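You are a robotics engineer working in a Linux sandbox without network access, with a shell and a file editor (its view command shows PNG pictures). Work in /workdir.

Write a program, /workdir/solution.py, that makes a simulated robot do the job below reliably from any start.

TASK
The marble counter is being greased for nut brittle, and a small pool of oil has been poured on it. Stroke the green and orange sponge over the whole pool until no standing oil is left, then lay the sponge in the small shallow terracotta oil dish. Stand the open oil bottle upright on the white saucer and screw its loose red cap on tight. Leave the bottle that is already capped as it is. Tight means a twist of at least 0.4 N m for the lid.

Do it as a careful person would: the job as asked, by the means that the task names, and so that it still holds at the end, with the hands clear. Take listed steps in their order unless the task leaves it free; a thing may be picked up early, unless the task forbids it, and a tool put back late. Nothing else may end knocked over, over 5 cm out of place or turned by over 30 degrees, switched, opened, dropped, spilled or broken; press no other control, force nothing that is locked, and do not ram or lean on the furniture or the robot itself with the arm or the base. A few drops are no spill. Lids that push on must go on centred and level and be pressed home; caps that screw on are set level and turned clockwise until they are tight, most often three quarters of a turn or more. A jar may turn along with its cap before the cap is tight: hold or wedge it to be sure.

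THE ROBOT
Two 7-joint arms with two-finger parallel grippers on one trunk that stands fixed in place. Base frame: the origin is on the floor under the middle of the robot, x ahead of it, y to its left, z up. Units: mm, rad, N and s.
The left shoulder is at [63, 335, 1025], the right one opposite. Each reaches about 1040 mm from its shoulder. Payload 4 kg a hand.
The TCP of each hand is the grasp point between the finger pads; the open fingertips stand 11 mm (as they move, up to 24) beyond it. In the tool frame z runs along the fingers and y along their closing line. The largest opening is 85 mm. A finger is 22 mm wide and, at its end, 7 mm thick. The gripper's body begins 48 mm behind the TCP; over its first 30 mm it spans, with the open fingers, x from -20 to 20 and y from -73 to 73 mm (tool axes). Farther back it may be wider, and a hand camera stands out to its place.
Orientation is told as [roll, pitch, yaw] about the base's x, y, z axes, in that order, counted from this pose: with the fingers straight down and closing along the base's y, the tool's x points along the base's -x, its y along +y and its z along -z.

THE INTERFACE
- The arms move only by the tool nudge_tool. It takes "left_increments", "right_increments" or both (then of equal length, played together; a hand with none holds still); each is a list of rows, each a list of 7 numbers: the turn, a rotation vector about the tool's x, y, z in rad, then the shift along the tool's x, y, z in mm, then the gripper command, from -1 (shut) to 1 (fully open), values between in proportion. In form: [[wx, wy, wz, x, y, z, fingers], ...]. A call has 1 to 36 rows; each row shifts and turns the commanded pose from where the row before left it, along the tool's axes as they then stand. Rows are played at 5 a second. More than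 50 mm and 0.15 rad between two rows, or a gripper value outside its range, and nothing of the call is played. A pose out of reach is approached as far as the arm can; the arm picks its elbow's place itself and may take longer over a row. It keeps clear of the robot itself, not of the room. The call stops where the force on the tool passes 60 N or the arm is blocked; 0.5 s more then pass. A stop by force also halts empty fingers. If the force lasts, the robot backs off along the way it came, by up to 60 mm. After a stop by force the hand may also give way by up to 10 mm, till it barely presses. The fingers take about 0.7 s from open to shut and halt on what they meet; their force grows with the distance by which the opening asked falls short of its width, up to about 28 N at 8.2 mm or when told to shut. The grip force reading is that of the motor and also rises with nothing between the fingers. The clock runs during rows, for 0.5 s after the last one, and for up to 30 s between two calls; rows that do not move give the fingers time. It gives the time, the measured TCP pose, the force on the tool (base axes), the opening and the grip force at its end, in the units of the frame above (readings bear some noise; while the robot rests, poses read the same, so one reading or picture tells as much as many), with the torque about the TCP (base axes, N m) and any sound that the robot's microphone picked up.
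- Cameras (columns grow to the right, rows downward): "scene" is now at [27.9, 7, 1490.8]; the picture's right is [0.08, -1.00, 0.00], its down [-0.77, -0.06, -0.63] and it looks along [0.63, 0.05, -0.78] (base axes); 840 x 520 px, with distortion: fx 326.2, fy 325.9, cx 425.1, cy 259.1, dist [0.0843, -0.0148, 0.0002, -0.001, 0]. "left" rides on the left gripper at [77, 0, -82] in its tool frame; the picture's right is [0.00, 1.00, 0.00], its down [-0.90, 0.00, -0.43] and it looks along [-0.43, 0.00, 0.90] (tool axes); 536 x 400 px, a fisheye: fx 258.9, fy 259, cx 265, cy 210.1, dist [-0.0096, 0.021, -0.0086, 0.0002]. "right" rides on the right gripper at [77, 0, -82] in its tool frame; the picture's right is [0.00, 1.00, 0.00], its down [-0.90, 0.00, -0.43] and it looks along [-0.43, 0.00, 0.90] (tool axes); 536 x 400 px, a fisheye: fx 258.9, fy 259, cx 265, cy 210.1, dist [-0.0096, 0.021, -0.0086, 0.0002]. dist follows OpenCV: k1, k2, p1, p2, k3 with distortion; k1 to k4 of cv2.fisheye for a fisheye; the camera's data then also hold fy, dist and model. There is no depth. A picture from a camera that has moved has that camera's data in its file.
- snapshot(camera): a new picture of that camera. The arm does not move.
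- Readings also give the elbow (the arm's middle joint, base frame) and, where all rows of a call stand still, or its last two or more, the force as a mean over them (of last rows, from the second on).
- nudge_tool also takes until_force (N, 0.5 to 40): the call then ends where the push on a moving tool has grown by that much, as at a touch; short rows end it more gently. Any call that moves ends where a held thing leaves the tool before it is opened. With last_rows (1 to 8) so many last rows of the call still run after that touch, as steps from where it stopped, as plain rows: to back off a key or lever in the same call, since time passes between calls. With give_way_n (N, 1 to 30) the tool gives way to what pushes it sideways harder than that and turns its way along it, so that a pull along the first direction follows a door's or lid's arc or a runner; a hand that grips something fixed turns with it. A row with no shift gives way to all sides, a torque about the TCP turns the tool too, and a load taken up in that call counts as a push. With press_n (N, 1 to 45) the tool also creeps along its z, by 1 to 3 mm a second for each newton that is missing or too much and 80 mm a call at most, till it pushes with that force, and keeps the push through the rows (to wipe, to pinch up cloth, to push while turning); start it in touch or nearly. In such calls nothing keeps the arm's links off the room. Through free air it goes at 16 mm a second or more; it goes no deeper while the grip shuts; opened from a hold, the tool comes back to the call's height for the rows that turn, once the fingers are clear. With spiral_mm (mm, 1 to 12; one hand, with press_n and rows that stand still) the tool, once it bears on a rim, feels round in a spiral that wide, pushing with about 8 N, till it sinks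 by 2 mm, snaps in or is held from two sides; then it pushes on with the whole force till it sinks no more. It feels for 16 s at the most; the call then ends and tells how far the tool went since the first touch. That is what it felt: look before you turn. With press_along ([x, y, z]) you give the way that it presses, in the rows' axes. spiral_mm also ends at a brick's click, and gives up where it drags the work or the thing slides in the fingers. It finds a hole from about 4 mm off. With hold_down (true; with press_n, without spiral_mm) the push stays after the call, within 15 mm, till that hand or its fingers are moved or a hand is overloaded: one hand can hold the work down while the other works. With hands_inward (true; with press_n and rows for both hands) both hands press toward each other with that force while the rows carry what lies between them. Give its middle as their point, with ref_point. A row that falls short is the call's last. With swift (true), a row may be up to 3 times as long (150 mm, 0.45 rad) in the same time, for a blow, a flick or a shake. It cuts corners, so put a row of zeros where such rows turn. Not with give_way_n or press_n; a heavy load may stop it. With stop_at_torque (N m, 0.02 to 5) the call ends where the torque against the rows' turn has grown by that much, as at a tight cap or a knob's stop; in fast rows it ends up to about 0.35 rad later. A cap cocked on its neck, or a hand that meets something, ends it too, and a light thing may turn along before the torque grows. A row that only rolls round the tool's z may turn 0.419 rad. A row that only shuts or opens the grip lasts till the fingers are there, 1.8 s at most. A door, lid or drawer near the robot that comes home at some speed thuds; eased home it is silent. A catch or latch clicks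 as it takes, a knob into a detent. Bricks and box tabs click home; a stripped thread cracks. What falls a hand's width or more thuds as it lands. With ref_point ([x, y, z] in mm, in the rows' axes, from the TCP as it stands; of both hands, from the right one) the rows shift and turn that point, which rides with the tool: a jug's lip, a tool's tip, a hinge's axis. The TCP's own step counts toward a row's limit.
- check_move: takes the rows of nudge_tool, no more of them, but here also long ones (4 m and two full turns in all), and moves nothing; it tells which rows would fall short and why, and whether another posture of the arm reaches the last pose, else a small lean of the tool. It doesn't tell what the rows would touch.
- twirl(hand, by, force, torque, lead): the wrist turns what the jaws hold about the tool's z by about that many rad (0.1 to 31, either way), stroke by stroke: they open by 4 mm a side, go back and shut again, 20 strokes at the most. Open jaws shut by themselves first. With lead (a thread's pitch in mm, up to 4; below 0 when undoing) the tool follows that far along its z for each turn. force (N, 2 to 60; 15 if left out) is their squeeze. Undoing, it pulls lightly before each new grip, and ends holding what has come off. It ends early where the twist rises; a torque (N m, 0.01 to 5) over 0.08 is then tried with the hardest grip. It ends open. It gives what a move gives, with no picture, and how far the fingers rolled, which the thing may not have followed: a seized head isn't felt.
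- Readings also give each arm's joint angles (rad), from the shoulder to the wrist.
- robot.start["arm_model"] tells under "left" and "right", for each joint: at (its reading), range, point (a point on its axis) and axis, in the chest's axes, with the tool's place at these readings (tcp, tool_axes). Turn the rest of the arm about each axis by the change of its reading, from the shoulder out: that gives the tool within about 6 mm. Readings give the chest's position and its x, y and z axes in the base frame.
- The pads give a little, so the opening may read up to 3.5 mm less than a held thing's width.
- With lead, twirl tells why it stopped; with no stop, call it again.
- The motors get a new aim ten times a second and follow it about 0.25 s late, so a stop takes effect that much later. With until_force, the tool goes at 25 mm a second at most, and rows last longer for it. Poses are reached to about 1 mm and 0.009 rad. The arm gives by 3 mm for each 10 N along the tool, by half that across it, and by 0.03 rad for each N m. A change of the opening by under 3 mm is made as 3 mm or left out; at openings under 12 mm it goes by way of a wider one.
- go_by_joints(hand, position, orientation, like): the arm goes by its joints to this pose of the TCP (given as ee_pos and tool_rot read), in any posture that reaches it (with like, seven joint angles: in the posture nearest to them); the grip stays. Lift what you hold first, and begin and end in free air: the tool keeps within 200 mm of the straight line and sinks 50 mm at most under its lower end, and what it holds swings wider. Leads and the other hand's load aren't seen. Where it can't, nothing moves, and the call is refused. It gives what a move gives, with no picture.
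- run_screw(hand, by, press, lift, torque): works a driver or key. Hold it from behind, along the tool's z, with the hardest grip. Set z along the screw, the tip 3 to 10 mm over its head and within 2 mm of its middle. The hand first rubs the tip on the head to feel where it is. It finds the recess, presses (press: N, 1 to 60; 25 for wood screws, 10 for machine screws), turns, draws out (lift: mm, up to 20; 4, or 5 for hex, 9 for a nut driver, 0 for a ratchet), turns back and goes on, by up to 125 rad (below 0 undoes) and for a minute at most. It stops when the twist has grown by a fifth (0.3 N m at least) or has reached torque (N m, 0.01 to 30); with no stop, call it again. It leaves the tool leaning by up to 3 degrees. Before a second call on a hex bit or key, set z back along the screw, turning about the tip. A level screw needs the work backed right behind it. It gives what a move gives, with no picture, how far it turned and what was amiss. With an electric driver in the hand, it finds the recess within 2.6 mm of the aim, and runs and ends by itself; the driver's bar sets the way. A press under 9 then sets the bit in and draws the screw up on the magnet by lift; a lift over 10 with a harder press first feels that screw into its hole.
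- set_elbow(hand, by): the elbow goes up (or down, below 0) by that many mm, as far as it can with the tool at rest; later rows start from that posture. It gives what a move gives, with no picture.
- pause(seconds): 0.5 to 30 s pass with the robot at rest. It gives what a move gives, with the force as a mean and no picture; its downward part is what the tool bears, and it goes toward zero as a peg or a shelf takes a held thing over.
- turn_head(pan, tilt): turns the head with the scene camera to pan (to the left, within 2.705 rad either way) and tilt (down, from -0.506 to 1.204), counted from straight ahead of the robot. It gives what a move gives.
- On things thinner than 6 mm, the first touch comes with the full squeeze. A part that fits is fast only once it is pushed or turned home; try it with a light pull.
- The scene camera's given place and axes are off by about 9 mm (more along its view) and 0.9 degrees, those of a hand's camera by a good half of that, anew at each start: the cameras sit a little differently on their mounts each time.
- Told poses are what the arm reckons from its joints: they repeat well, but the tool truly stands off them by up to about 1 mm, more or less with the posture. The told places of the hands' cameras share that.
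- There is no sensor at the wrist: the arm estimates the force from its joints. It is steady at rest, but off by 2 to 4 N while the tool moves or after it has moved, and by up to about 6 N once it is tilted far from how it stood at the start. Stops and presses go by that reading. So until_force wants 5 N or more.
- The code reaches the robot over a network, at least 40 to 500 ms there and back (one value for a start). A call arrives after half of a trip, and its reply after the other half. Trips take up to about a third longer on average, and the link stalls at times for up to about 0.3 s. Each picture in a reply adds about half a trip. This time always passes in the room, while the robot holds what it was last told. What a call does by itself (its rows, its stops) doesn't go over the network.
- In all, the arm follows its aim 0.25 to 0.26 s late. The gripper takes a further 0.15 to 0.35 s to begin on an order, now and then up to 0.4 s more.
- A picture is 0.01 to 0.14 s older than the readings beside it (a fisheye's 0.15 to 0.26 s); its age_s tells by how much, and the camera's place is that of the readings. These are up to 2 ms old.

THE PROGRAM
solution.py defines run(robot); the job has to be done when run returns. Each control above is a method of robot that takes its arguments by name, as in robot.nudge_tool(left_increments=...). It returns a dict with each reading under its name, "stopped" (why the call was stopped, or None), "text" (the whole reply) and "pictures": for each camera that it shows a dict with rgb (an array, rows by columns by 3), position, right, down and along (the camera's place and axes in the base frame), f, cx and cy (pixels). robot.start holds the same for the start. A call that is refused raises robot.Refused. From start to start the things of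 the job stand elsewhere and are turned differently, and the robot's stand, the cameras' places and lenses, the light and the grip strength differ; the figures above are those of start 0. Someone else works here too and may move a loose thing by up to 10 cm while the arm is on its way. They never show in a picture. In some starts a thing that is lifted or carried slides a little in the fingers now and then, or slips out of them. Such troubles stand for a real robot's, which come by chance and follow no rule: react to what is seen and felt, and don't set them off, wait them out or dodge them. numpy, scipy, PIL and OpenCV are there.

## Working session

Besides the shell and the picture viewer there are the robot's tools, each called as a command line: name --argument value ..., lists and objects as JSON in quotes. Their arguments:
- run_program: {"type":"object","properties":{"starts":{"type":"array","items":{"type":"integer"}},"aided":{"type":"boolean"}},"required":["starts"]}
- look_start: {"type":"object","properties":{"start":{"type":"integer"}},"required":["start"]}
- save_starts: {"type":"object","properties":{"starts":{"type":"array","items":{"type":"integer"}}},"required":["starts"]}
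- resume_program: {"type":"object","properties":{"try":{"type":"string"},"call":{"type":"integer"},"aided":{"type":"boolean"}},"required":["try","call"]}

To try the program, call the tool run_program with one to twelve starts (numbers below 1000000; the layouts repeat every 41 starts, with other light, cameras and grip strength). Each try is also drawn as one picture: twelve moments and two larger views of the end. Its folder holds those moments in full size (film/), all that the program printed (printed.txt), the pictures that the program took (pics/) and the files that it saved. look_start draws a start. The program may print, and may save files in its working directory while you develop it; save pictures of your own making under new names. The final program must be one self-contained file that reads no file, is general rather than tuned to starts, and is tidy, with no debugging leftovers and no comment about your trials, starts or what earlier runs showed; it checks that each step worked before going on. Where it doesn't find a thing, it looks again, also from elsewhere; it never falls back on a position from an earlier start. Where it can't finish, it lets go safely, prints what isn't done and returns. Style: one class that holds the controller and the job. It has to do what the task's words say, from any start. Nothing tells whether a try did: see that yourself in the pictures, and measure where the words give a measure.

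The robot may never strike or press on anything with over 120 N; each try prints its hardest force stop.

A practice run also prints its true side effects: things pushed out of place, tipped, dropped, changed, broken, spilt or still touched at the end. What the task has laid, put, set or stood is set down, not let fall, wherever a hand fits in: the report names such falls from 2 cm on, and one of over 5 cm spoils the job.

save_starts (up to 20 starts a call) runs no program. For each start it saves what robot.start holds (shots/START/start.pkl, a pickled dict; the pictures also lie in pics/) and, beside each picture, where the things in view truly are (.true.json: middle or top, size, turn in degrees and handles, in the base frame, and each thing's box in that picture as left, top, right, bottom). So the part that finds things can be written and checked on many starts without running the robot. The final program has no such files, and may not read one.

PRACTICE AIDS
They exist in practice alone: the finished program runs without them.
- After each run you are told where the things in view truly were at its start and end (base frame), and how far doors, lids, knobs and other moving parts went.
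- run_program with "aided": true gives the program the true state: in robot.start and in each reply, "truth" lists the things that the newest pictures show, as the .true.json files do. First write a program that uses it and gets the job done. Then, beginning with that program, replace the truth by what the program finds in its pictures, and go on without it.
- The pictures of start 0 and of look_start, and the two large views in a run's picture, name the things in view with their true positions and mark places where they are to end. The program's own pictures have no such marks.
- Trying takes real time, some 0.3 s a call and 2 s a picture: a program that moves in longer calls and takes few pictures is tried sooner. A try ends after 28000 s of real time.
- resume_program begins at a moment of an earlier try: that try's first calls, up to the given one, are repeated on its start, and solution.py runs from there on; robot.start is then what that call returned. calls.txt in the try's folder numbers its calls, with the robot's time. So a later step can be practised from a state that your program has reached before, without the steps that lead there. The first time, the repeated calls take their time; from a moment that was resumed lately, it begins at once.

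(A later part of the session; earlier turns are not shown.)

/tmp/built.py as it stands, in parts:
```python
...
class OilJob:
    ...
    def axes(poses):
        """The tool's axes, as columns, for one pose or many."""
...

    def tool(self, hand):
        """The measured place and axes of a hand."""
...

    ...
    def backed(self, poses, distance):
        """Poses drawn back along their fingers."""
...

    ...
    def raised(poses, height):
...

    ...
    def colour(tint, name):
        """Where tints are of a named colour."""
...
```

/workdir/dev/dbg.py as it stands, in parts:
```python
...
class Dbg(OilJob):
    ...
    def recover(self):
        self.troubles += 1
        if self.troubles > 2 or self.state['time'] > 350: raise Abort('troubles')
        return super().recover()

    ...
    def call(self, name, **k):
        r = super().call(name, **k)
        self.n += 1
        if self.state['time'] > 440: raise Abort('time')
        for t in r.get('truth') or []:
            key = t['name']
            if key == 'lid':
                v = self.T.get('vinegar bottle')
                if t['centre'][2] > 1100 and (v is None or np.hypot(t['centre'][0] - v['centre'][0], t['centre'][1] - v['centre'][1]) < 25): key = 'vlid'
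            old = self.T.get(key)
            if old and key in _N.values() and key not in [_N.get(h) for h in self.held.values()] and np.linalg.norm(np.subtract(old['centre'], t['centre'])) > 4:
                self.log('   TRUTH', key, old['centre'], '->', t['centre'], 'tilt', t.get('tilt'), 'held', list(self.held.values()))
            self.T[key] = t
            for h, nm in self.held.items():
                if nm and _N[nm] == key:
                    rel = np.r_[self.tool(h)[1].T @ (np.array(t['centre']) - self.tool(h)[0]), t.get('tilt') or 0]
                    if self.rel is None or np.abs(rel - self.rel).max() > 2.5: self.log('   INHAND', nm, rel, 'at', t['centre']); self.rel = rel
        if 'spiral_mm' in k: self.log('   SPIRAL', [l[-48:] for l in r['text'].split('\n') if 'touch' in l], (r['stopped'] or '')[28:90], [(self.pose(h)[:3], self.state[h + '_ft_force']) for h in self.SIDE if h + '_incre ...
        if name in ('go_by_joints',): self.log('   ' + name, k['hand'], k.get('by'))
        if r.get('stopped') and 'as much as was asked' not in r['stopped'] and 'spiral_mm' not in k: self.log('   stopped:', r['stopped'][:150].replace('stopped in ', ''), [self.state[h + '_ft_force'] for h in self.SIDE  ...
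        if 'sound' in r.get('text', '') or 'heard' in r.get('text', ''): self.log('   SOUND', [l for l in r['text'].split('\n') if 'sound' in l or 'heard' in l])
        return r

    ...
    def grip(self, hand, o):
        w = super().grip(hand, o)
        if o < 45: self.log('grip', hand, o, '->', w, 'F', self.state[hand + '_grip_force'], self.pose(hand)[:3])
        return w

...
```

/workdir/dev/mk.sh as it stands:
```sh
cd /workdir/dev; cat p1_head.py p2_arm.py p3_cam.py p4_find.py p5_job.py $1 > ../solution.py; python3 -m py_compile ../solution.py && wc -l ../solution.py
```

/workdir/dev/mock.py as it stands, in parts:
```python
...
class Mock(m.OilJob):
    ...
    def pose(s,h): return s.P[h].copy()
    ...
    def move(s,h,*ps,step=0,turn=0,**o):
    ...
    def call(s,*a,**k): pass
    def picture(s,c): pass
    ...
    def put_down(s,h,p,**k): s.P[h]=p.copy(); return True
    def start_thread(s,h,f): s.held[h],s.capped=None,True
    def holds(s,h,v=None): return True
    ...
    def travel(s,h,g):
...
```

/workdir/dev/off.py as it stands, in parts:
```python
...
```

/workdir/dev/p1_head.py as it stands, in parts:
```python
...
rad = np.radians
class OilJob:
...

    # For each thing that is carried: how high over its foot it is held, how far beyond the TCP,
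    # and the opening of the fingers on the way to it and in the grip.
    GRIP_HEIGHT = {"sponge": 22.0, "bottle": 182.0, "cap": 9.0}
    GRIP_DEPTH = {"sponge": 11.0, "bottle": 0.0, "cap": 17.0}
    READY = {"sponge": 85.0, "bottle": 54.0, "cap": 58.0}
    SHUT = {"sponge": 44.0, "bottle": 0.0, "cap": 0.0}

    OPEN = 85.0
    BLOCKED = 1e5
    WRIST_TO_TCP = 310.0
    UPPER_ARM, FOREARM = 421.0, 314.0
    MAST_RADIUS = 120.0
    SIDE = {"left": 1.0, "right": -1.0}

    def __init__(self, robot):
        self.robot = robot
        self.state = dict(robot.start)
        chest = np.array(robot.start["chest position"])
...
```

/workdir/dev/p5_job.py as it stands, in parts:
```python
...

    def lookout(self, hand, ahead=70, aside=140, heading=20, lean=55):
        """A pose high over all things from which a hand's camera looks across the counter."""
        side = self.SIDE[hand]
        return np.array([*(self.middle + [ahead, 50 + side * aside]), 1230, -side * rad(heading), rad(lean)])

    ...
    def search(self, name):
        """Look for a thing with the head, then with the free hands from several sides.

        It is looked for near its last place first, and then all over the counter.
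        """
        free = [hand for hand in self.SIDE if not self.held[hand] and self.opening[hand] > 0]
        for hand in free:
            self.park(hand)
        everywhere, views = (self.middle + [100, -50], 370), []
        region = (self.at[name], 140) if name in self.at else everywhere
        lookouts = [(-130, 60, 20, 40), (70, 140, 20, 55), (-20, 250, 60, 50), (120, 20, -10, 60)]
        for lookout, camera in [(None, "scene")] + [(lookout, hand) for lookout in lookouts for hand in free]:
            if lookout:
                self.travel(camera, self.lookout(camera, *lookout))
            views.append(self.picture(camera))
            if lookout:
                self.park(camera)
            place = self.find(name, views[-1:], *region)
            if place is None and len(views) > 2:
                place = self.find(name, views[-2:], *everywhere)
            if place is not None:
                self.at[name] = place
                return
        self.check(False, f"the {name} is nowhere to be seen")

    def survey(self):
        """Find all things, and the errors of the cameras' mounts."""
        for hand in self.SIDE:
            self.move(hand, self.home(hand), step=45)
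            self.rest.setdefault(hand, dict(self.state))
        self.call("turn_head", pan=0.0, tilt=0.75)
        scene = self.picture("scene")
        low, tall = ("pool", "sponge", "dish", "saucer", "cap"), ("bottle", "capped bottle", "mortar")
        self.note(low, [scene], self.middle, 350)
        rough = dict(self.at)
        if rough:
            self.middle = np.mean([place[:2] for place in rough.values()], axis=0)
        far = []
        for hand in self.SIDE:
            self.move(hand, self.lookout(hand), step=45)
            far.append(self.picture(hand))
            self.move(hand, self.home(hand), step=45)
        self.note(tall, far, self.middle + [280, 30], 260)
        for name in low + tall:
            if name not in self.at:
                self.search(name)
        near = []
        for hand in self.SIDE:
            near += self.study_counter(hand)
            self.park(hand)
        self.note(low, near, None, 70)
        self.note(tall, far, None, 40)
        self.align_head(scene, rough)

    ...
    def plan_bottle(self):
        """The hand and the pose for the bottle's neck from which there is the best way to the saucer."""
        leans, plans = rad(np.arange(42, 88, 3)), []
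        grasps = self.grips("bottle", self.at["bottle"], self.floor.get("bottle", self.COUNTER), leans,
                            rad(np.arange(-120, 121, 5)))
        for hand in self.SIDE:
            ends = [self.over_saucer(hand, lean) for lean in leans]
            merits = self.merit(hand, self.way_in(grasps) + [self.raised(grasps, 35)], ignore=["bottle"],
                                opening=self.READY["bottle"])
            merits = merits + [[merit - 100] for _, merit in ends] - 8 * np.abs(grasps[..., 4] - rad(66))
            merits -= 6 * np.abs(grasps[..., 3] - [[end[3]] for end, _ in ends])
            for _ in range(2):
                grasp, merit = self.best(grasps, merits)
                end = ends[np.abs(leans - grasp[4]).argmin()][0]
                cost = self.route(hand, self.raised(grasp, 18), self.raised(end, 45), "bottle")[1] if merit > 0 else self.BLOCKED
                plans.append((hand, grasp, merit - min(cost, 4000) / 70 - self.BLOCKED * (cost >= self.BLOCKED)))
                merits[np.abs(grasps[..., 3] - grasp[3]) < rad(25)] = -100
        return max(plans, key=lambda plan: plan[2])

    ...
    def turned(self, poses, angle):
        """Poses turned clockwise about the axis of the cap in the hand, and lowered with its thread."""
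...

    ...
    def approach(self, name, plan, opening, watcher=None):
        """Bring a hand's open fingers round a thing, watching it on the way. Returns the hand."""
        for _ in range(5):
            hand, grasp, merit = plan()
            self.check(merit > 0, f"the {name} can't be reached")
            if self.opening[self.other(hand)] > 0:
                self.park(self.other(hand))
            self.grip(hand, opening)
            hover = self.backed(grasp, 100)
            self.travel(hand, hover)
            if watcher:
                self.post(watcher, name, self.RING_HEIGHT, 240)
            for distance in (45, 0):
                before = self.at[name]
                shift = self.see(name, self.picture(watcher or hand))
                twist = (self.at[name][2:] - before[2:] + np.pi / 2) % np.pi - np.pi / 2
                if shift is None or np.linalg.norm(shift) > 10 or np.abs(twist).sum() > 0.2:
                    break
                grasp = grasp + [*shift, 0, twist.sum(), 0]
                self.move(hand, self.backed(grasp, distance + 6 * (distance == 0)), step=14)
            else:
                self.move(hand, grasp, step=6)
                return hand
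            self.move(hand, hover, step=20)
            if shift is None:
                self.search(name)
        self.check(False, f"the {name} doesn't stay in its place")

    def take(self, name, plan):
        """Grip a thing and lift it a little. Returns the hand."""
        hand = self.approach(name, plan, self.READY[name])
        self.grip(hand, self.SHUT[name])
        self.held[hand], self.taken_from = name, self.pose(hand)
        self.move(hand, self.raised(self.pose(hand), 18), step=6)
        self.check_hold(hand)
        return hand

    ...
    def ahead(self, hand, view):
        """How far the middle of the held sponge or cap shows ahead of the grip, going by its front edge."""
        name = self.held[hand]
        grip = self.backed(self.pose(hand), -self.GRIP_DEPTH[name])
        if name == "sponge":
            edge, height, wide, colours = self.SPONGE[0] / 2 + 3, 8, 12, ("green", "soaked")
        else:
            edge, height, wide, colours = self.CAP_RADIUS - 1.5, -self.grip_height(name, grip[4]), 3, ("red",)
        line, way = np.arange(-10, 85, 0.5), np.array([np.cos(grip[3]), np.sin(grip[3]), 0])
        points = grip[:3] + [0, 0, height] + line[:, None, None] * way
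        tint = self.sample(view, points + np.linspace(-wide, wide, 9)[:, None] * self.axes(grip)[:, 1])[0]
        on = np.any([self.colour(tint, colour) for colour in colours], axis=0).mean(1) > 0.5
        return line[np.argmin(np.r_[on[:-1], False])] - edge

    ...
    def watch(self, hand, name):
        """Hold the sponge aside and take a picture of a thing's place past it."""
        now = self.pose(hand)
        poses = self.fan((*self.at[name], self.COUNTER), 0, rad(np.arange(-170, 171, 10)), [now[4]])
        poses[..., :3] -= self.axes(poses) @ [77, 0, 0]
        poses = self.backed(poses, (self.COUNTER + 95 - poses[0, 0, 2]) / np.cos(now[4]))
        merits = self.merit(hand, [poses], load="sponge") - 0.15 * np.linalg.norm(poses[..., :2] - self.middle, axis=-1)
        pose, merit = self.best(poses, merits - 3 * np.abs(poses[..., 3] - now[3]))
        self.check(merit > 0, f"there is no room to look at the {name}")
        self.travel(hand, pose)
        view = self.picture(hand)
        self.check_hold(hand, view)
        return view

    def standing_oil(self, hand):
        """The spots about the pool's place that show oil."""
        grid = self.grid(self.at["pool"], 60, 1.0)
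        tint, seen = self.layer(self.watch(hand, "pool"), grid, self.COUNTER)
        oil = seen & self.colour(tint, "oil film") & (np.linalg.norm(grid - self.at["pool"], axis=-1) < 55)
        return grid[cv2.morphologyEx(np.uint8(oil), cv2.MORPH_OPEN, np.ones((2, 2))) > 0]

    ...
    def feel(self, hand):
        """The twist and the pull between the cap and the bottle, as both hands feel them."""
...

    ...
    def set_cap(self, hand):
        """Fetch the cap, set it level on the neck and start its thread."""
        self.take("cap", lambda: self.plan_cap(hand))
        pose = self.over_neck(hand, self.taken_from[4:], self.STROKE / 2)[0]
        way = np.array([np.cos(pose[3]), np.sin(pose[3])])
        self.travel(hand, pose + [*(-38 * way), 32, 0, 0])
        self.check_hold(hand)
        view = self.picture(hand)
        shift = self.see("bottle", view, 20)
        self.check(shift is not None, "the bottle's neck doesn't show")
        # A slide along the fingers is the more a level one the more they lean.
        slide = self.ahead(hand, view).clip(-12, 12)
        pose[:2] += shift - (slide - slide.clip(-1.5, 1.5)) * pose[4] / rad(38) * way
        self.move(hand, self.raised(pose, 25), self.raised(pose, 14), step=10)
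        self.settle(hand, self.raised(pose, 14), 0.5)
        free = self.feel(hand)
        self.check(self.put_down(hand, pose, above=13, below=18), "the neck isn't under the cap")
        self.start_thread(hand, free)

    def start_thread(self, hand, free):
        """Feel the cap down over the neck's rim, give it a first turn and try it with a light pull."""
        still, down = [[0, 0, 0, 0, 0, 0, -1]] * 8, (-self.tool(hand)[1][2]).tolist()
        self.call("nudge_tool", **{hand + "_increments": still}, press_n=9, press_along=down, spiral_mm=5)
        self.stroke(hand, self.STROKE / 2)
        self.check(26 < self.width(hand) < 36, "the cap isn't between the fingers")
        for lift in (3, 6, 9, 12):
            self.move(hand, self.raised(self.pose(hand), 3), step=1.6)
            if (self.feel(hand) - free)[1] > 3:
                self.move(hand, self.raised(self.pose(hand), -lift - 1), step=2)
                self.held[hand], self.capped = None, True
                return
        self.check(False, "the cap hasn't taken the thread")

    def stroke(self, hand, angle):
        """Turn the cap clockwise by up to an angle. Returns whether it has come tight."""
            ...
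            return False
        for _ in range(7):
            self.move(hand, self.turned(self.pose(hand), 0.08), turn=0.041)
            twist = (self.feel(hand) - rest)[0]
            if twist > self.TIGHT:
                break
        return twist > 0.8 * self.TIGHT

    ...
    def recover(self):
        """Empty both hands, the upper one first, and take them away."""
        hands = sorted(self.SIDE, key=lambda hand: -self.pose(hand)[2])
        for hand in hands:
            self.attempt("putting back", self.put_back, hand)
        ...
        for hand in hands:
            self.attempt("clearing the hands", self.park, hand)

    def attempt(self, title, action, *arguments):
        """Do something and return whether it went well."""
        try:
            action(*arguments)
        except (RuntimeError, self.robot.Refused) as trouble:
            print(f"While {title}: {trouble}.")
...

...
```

View /tmp/a.png

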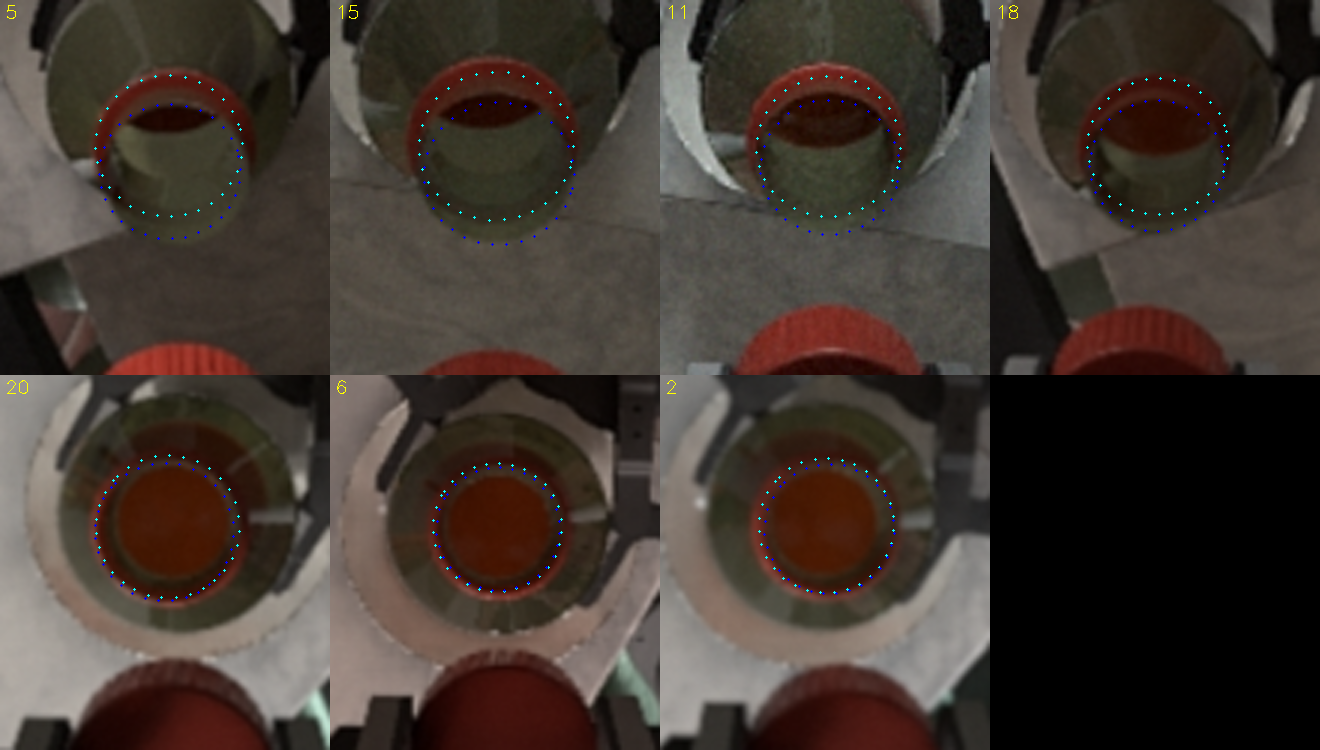

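```bash
cd /workdir/dev; mkdir -p bak020; cp p*.py dbg.py bak020/; python3 - <<'E'
import re
def sub(f,a,b,n=1):
    s=open(f).read(); assert s.count(a)==n,(f,a,s.count(a)); open(f,'w').write(s.replace(a,b))
J='p5_job.py'
sub('p1_head.py','    OPEN = 85.0\n','    OPEN = 85.0\n    LIFT = 36.0\n')
# search
sub(J,'''        lookouts = [(-130, 60, 20, 40), (70, 140, 20, 55), (-20, 250, 60, 50), (120, 20, -10, 60)]
''','''        lookouts = [(-130, 60, 20, 40), (-20, 250, 60, 50), (70, 140, 20, 55), (120, 20, -10, 60), (200, 140, 20, 55)]
        lookouts.sort(key=lambda lookout: abs(self.middle[0] + lookout[0] + 150 - region[0][0]))
''')
sub(J,'''        rough = dict(self.at)
''','''        rough = {name: self.at[name] for name in low if name in self.at}
''')
sub(J,'''            self.move(hand, self.lookout(hand), step=45)
            far.append(self.picture(hand))
''','''            for ahead in (70, 200):
                self.move(hand, self.lookout(hand, ahead), step=45)
                far.append(self.picture(hand))
''')
sub(J,'def lookout(self, hand, ahead=70, aside=140','def lookout(self, hand, ahead, aside=140')
# lift
sub(J,'self.raised(grasps, 35)], ignore=["bottle"]','self.raised(grasps, self.LIFT)], ignore=["bottle"]')
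sub(J,'self.raised(grasp, 18), self.raised(end, 45)','self.raised(grasp, self.LIFT), self.raised(end, 45)')
sub(J,'self.move(hand, self.raised(self.pose(hand), 18), step=6)','self.move(hand, self.raised(self.pose(hand), self.LIFT), step=6)')
sub(J,'hover = self.backed(grasp, 100)','hover = self.raised(self.backed(grasp, 100), 25)')
# oil
sub(J,'poses[..., :3] -= self.axes(poses) @ [77, 0, 0]','poses[..., :3] -= self.axes(poses) @ [85, 0, 0]')
sub(J,'''        oil = seen & self.colour(tint, "oil film") & (np.linalg.norm(grid - self.at["pool"], axis=-1) < 55)
''','''        sponge = cv2.dilate(np.uint8(self.colour(tint, "green") | self.colour(tint, "soaked")), np.ones((15, 15)))
        near = np.linalg.norm(grid - self.at["pool"], axis=-1) < 55
        oil = seen & near & (sponge == 0) & self.colour(tint, "oil film")
''')
# cap
sub(J,'''        self.travel(hand, pose + [*(-38 * way), 32, 0, 0])
''','''        to_camera = (self.axes(pose) @ [77, 0, -82 - self.GRIP_DEPTH["cap"]])[:2] @ way
        self.travel(hand, pose + [*(-max(38, to_camera) * way), 32, 0, 0])
''')
sub(J,'''        # A slide along the fingers is the more a level one the more they lean.
        slide = self.ahead(hand, view).clip(-12, 12)
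        pose[:2] += shift - (slide - slide.clip(-1.5, 1.5)) * pose[4] / rad(38) * way
''','''        # A cap that sits low in the fingers also seems to be ahead, so only part of that is made up for.
        pose[:2] += shift - 0.7 * self.ahead(hand, view).clip(-12, 12) * way
''')
sub(J,'self.CAP_RADIUS - 1.5, -self.grip_height','self.CAP_RADIUS - 2.5, -self.grip_height')
sub(J,'''        self.start_thread(hand, free)

    def start_thread(self, hand, free):
        """Feel the cap down over the neck's rim, give it a first turn and try it with a light pull."""
        still, down = [[0, 0, 0, 0, 0, 0, -1]] * 8, (-self.tool(hand)[1][2]).tolist()
        self.call("nudge_tool", **{hand + "_increments": still}, press_n=9, press_along=down, spiral_mm=5)
''','''        self.start_thread(hand, free, on_rim=self.pose(hand)[2] > pose[2] + 3)

    def start_thread(self, hand, free, on_rim):
        """Press the cap down over the neck, give it a first turn and try it with a light pull."""
        still, down = [[0, 0, 0, 0, 0, 0, -1]] * 8, (-self.tool(hand)[1][2]).tolist()
        feeling = {"spiral_mm": 5} if on_rim else {}
        self.call("nudge_tool", **{hand + "_increments": still}, press_n=9, press_along=down, **feeling)
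''')
sub(J,'''            self.start_thread(hand, free)
''','''            self.start_thread(hand, free, on_rim=True)
''')
sub(J,'-lift - 1), step=2)','-lift - 1), step=2, until_force=10)')
sub(J,'''        for _ in range(7):
            self.move(hand, self.turned(self.pose(hand), 0.08), turn=0.041)
            twist = (self.feel(hand) - rest)[0]
''','''        twist = 0.0
        for _ in range(7):
            self.move(hand, self.turned(self.pose(hand), 0.08), turn=0.041)
            twist = max(twist, (self.feel(hand) - rest)[0])
''')
sub(J,'return twist > 0.8 * self.TIGHT','return twist > 0.85 * self.TIGHT')
sub(J,'''        """Empty both hands, the upper one first, and take them away."""
        hands = sorted(self.SIDE, key=lambda hand: -self.pose(hand)[2])
''','''        """Empty both hands, the upper one first, take them away and see where their loads have got to."""
        hands = sorted(self.SIDE, key=lambda hand: -self.pose(hand)[2])
        loads = [name for name in self.held.values() if name]
''')
sub(J,'''            self.attempt("clearing the hands", self.park, hand)
''','''            self.attempt("clearing the hands", self.park, hand)
        for name in loads:
            self.attempt("looking again", self.search, name)
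''')
sub(J,'except (RuntimeError, self.robot.Refused)','except (RuntimeError, ValueError, LookupError, self.robot.Refused)')
sub('dbg.py',"if o < 45:","if o < 45 or (o == 46 and not getattr(self, 'e46', 0) and not setattr(self, 'e46', 1)):")
sub('dbg.py',"if 'spiral_mm' in k: self.log","if 'press_n' in k: self.log")
sub('dbg.py',"self.state['time'] > 350","self.state['time'] > 420")
sub('dbg.py',"self.state['time'] > 440","self.state['time'] > 560")
sub('mock.py','def start_thread(s,h,f):','def start_thread(s,h,f,on_rim):')
E
export OMP_NUM_THREADS=1; time python3 mock.py 0 2>&1 | cut -c1-260; nproc
```

```text
0 b[753.  29.] 7s sponge:l -101/15 m209 bottle:l -60/66 m182 [bottle room26 up14 c388] bottle:r 90/80 m144 cap:l -20/18 m140 screw 0/9 m123
1 b[830.  12.] 8s sponge:l -100/10 m217 bottle:l -30/51 m140 [bottle room21 up47 c1342] bottle:l -140/80 m119 cap:r 0/0 m186 screw 90/0 m134
2 b[896. 114.] 8s sponge:l -90/5 m226 bottle:l -35/54 m132 [bottle room20 up64 c1500] bottle:r 100/80 m141 cap:l -30/15 m153 screw 0/6 m126
3 b[774. -17.] 7s sponge:r 31/10 m226 [sponge room8 up27 c359] bottle:r 70/66 m183 [bottle room25 up14 c439] bottle:r 90/80 m143 cap:l -30/30 m133 screw -10/18 m119
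4 b[938.  53.] 7s sponge:r 74/5 m229 bottle:l -35/72 m130 [bottle room12 up69 c1578] bottle:l -100/80 m115 cap:r 0/6 m172 screw 130/0 m129
5 b[862.  49.] 9s sponge:r 6/5 m228 bottle:l -15/54 m139 [bottle room12 up48 c1393] bottle:l -100/80 m115 cap:r 0/0 m182 screw 130/0 m129
6 b[743. 110.] 8s sponge:r 19/20 m220 [sponge room10 up28 c294] bottle:r 75/69 m183 [bottle room26 up14 c404] bottle:r 90/80 m144 cap:l -20/18 m140 screw 0/9 m123
7 b[794. -82.] 7s sponge:r 74/30 m205 bottle:r 65/66 m182 [bottle room25 up14 c436] bottle:l -90/80 m119 cap:r 10/12 m160 screw 80/0 m128
8 b[805. -50.] 6s sponge:r 102/25 m216 bottle:r 65/66 m179 [bottle room18 up14 c673] bottle:l -90/80 m118 cap:r 70/12 m126 screw 80/0 m128
9 b[912. 132.] 6s sponge:r 38/15 m224 bottle:l -5/57 m142 [bottle room12 up50 c1373] bottle:l -130/80 m117 cap:r 10/9 m172 screw 100/0 m133
10 b[739. 123.] 8s sponge:r 2/15 m202 bottle:r 70/66 m183 [bottle room26 up14 c437] bottle:r 90/80 m144 cap:l -30/30 m133 screw 0/24 m110
11 b[685. -20.] 8s sponge:l 7/0 m216 bottle:r 90/66 m183 [bottle room26 up14 c419] bottle:l -110/80 m118 cap:r 0/3 m180 screw 120/0 m131
12 b[929. 108.] 8s sponge:l -87/15 m223 bottle:l -30/63 m135 [bottle room12 up46 c1467] bottle:r 100/80 m141 cap:l -30/15 m154 screw -30/6 m128
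13 b[960.  60.] 6s sponge:r 50/25 m219 bottle:l -30/69 m126 [bottle room12 up54 c1484] bottle:r 90/80 m144 cap:l -30/18 m145 screw -10/15 m120
14 b[746. -76.] 7s sponge:l -65/10 m226 bottle:r 75/60 m182 [bottle room22 up14 c484] bottle:l -130/80 m117 cap:r 10/9 m173 screw 100/0 m133
15 b[880.  56.] 8s sponge:r -90/5 m223 bottle:l -10/57 m142 [bottle room12 up63 c1525] bottle:l -100/80 m115 cap:r 0/0 m182 screw 130/0 m129
16 b[696.  -9.] 8s sponge:r -12/10 m229 bottle:r 80/66 m184 [bottle room25 up14 c402] bottle:r 100/80 m141 cap:l -30/15 m146 screw -10/12 m123
17 b[ 811. -111.] 8s sponge:r 47/25 m219 bottle:r 65/69 m182 [bottle room24 up14 c413] bottle:l -80/80 m119 cap:r 10/15 m153 screw 80/3 m127
18 b[876. 123.] 8s sponge:l 16/0 m234 bottle:l 0/54 m148 [bottle room12 up59 c1473] bottle:l -130/80 m117 cap:r 0/3 m183 screw 100/0 m133
19 b[934.  64.] 7s sponge:r 29/20 m223 bottle:l -35/72 m135 [bottle room12 up46 c1388] bottle:l -130/80 m115 cap:r 0/6 m175 screw 100/0 m132
20 b[743.  29.] 7s sponge:l -109/10 m206 bottle:r 80/69 m181 [bottle room26 up14 c465] bottle:r 100/80 m141 cap:l -30/15 m154 screw 0/6 m126
21 b[665.  27.] 7s sponge:l -42/0 m233 bottle:l -80/66 m185 [bottle room26 up14 c346] bottle:r 100/80 m141 cap:l -30/15 m154 screw -30/9 m127
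22 b[859.  74.] 8s sponge:r 69/15 m216 bottle:l -15/51 m135 [bottle room12 up71 c1521] bottle:l -100/80 m119 cap:r 0/3 m179 screw 130/0 m130
23 b[ 747. -121.] 8s sponge:r -3/10 m228 bottle:r 75/66 m183 [bottle room25 up14 c457] bottle:l -100/80 m116 cap:r 0/6 m172 screw 130/0 m129
24 b[779. -26.] 7s sponge:r 25/20 m223 bottle:r 70/66 m183 [bottle room26 up14 c419] bottle:l -90/80 m119 cap:r 10/15 m157 screw 80/0 m128
25 b[711. -52.] 8s sponge:l -87/0 m229 bottle:r 80/63 m181 [bottle room16 up14 c505] bottle:l -120/80 m118 cap:r 0/3 m182 screw 110/0 m132
26 b[702. -58.] 10s sponge:r 69/5 m229 bottle:r 85/66 m182 [bottle room24 up14 c506] bottle:l -100/80 m114 cap:r 0/3 m179 screw 130/0 m130
27 b[748. -90.] 7s sponge:r 109/20 m208 bottle:r 75/66 m184 [bottle room25 up14 c396] bottle:l -90/80 m117 cap:r 0/6 m170 screw 80/0 m128
28 b[795. -74.] 8s sponge:l -39/15 m222 bottle:r 65/66 m182 [bottle room22 up14 c472] bottle:r 90/80 m144 cap:l -20/18 m140 screw 0/6 m124
29 b[897.  60.] 8s sponge:l -1/10 m228 bottle:l -35/54 m129 [bottle room19 up61 c1524] bottle:r 100/80 m141 cap:l -30/15 m146 screw -30/9 m125
1
real	1m55.033s
user	3m9.438s
sys	0m30.618s
```

```bash
cd /workdir/dev; sh mk.sh dbg.py
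```

```text
1304 ../solution.py
```

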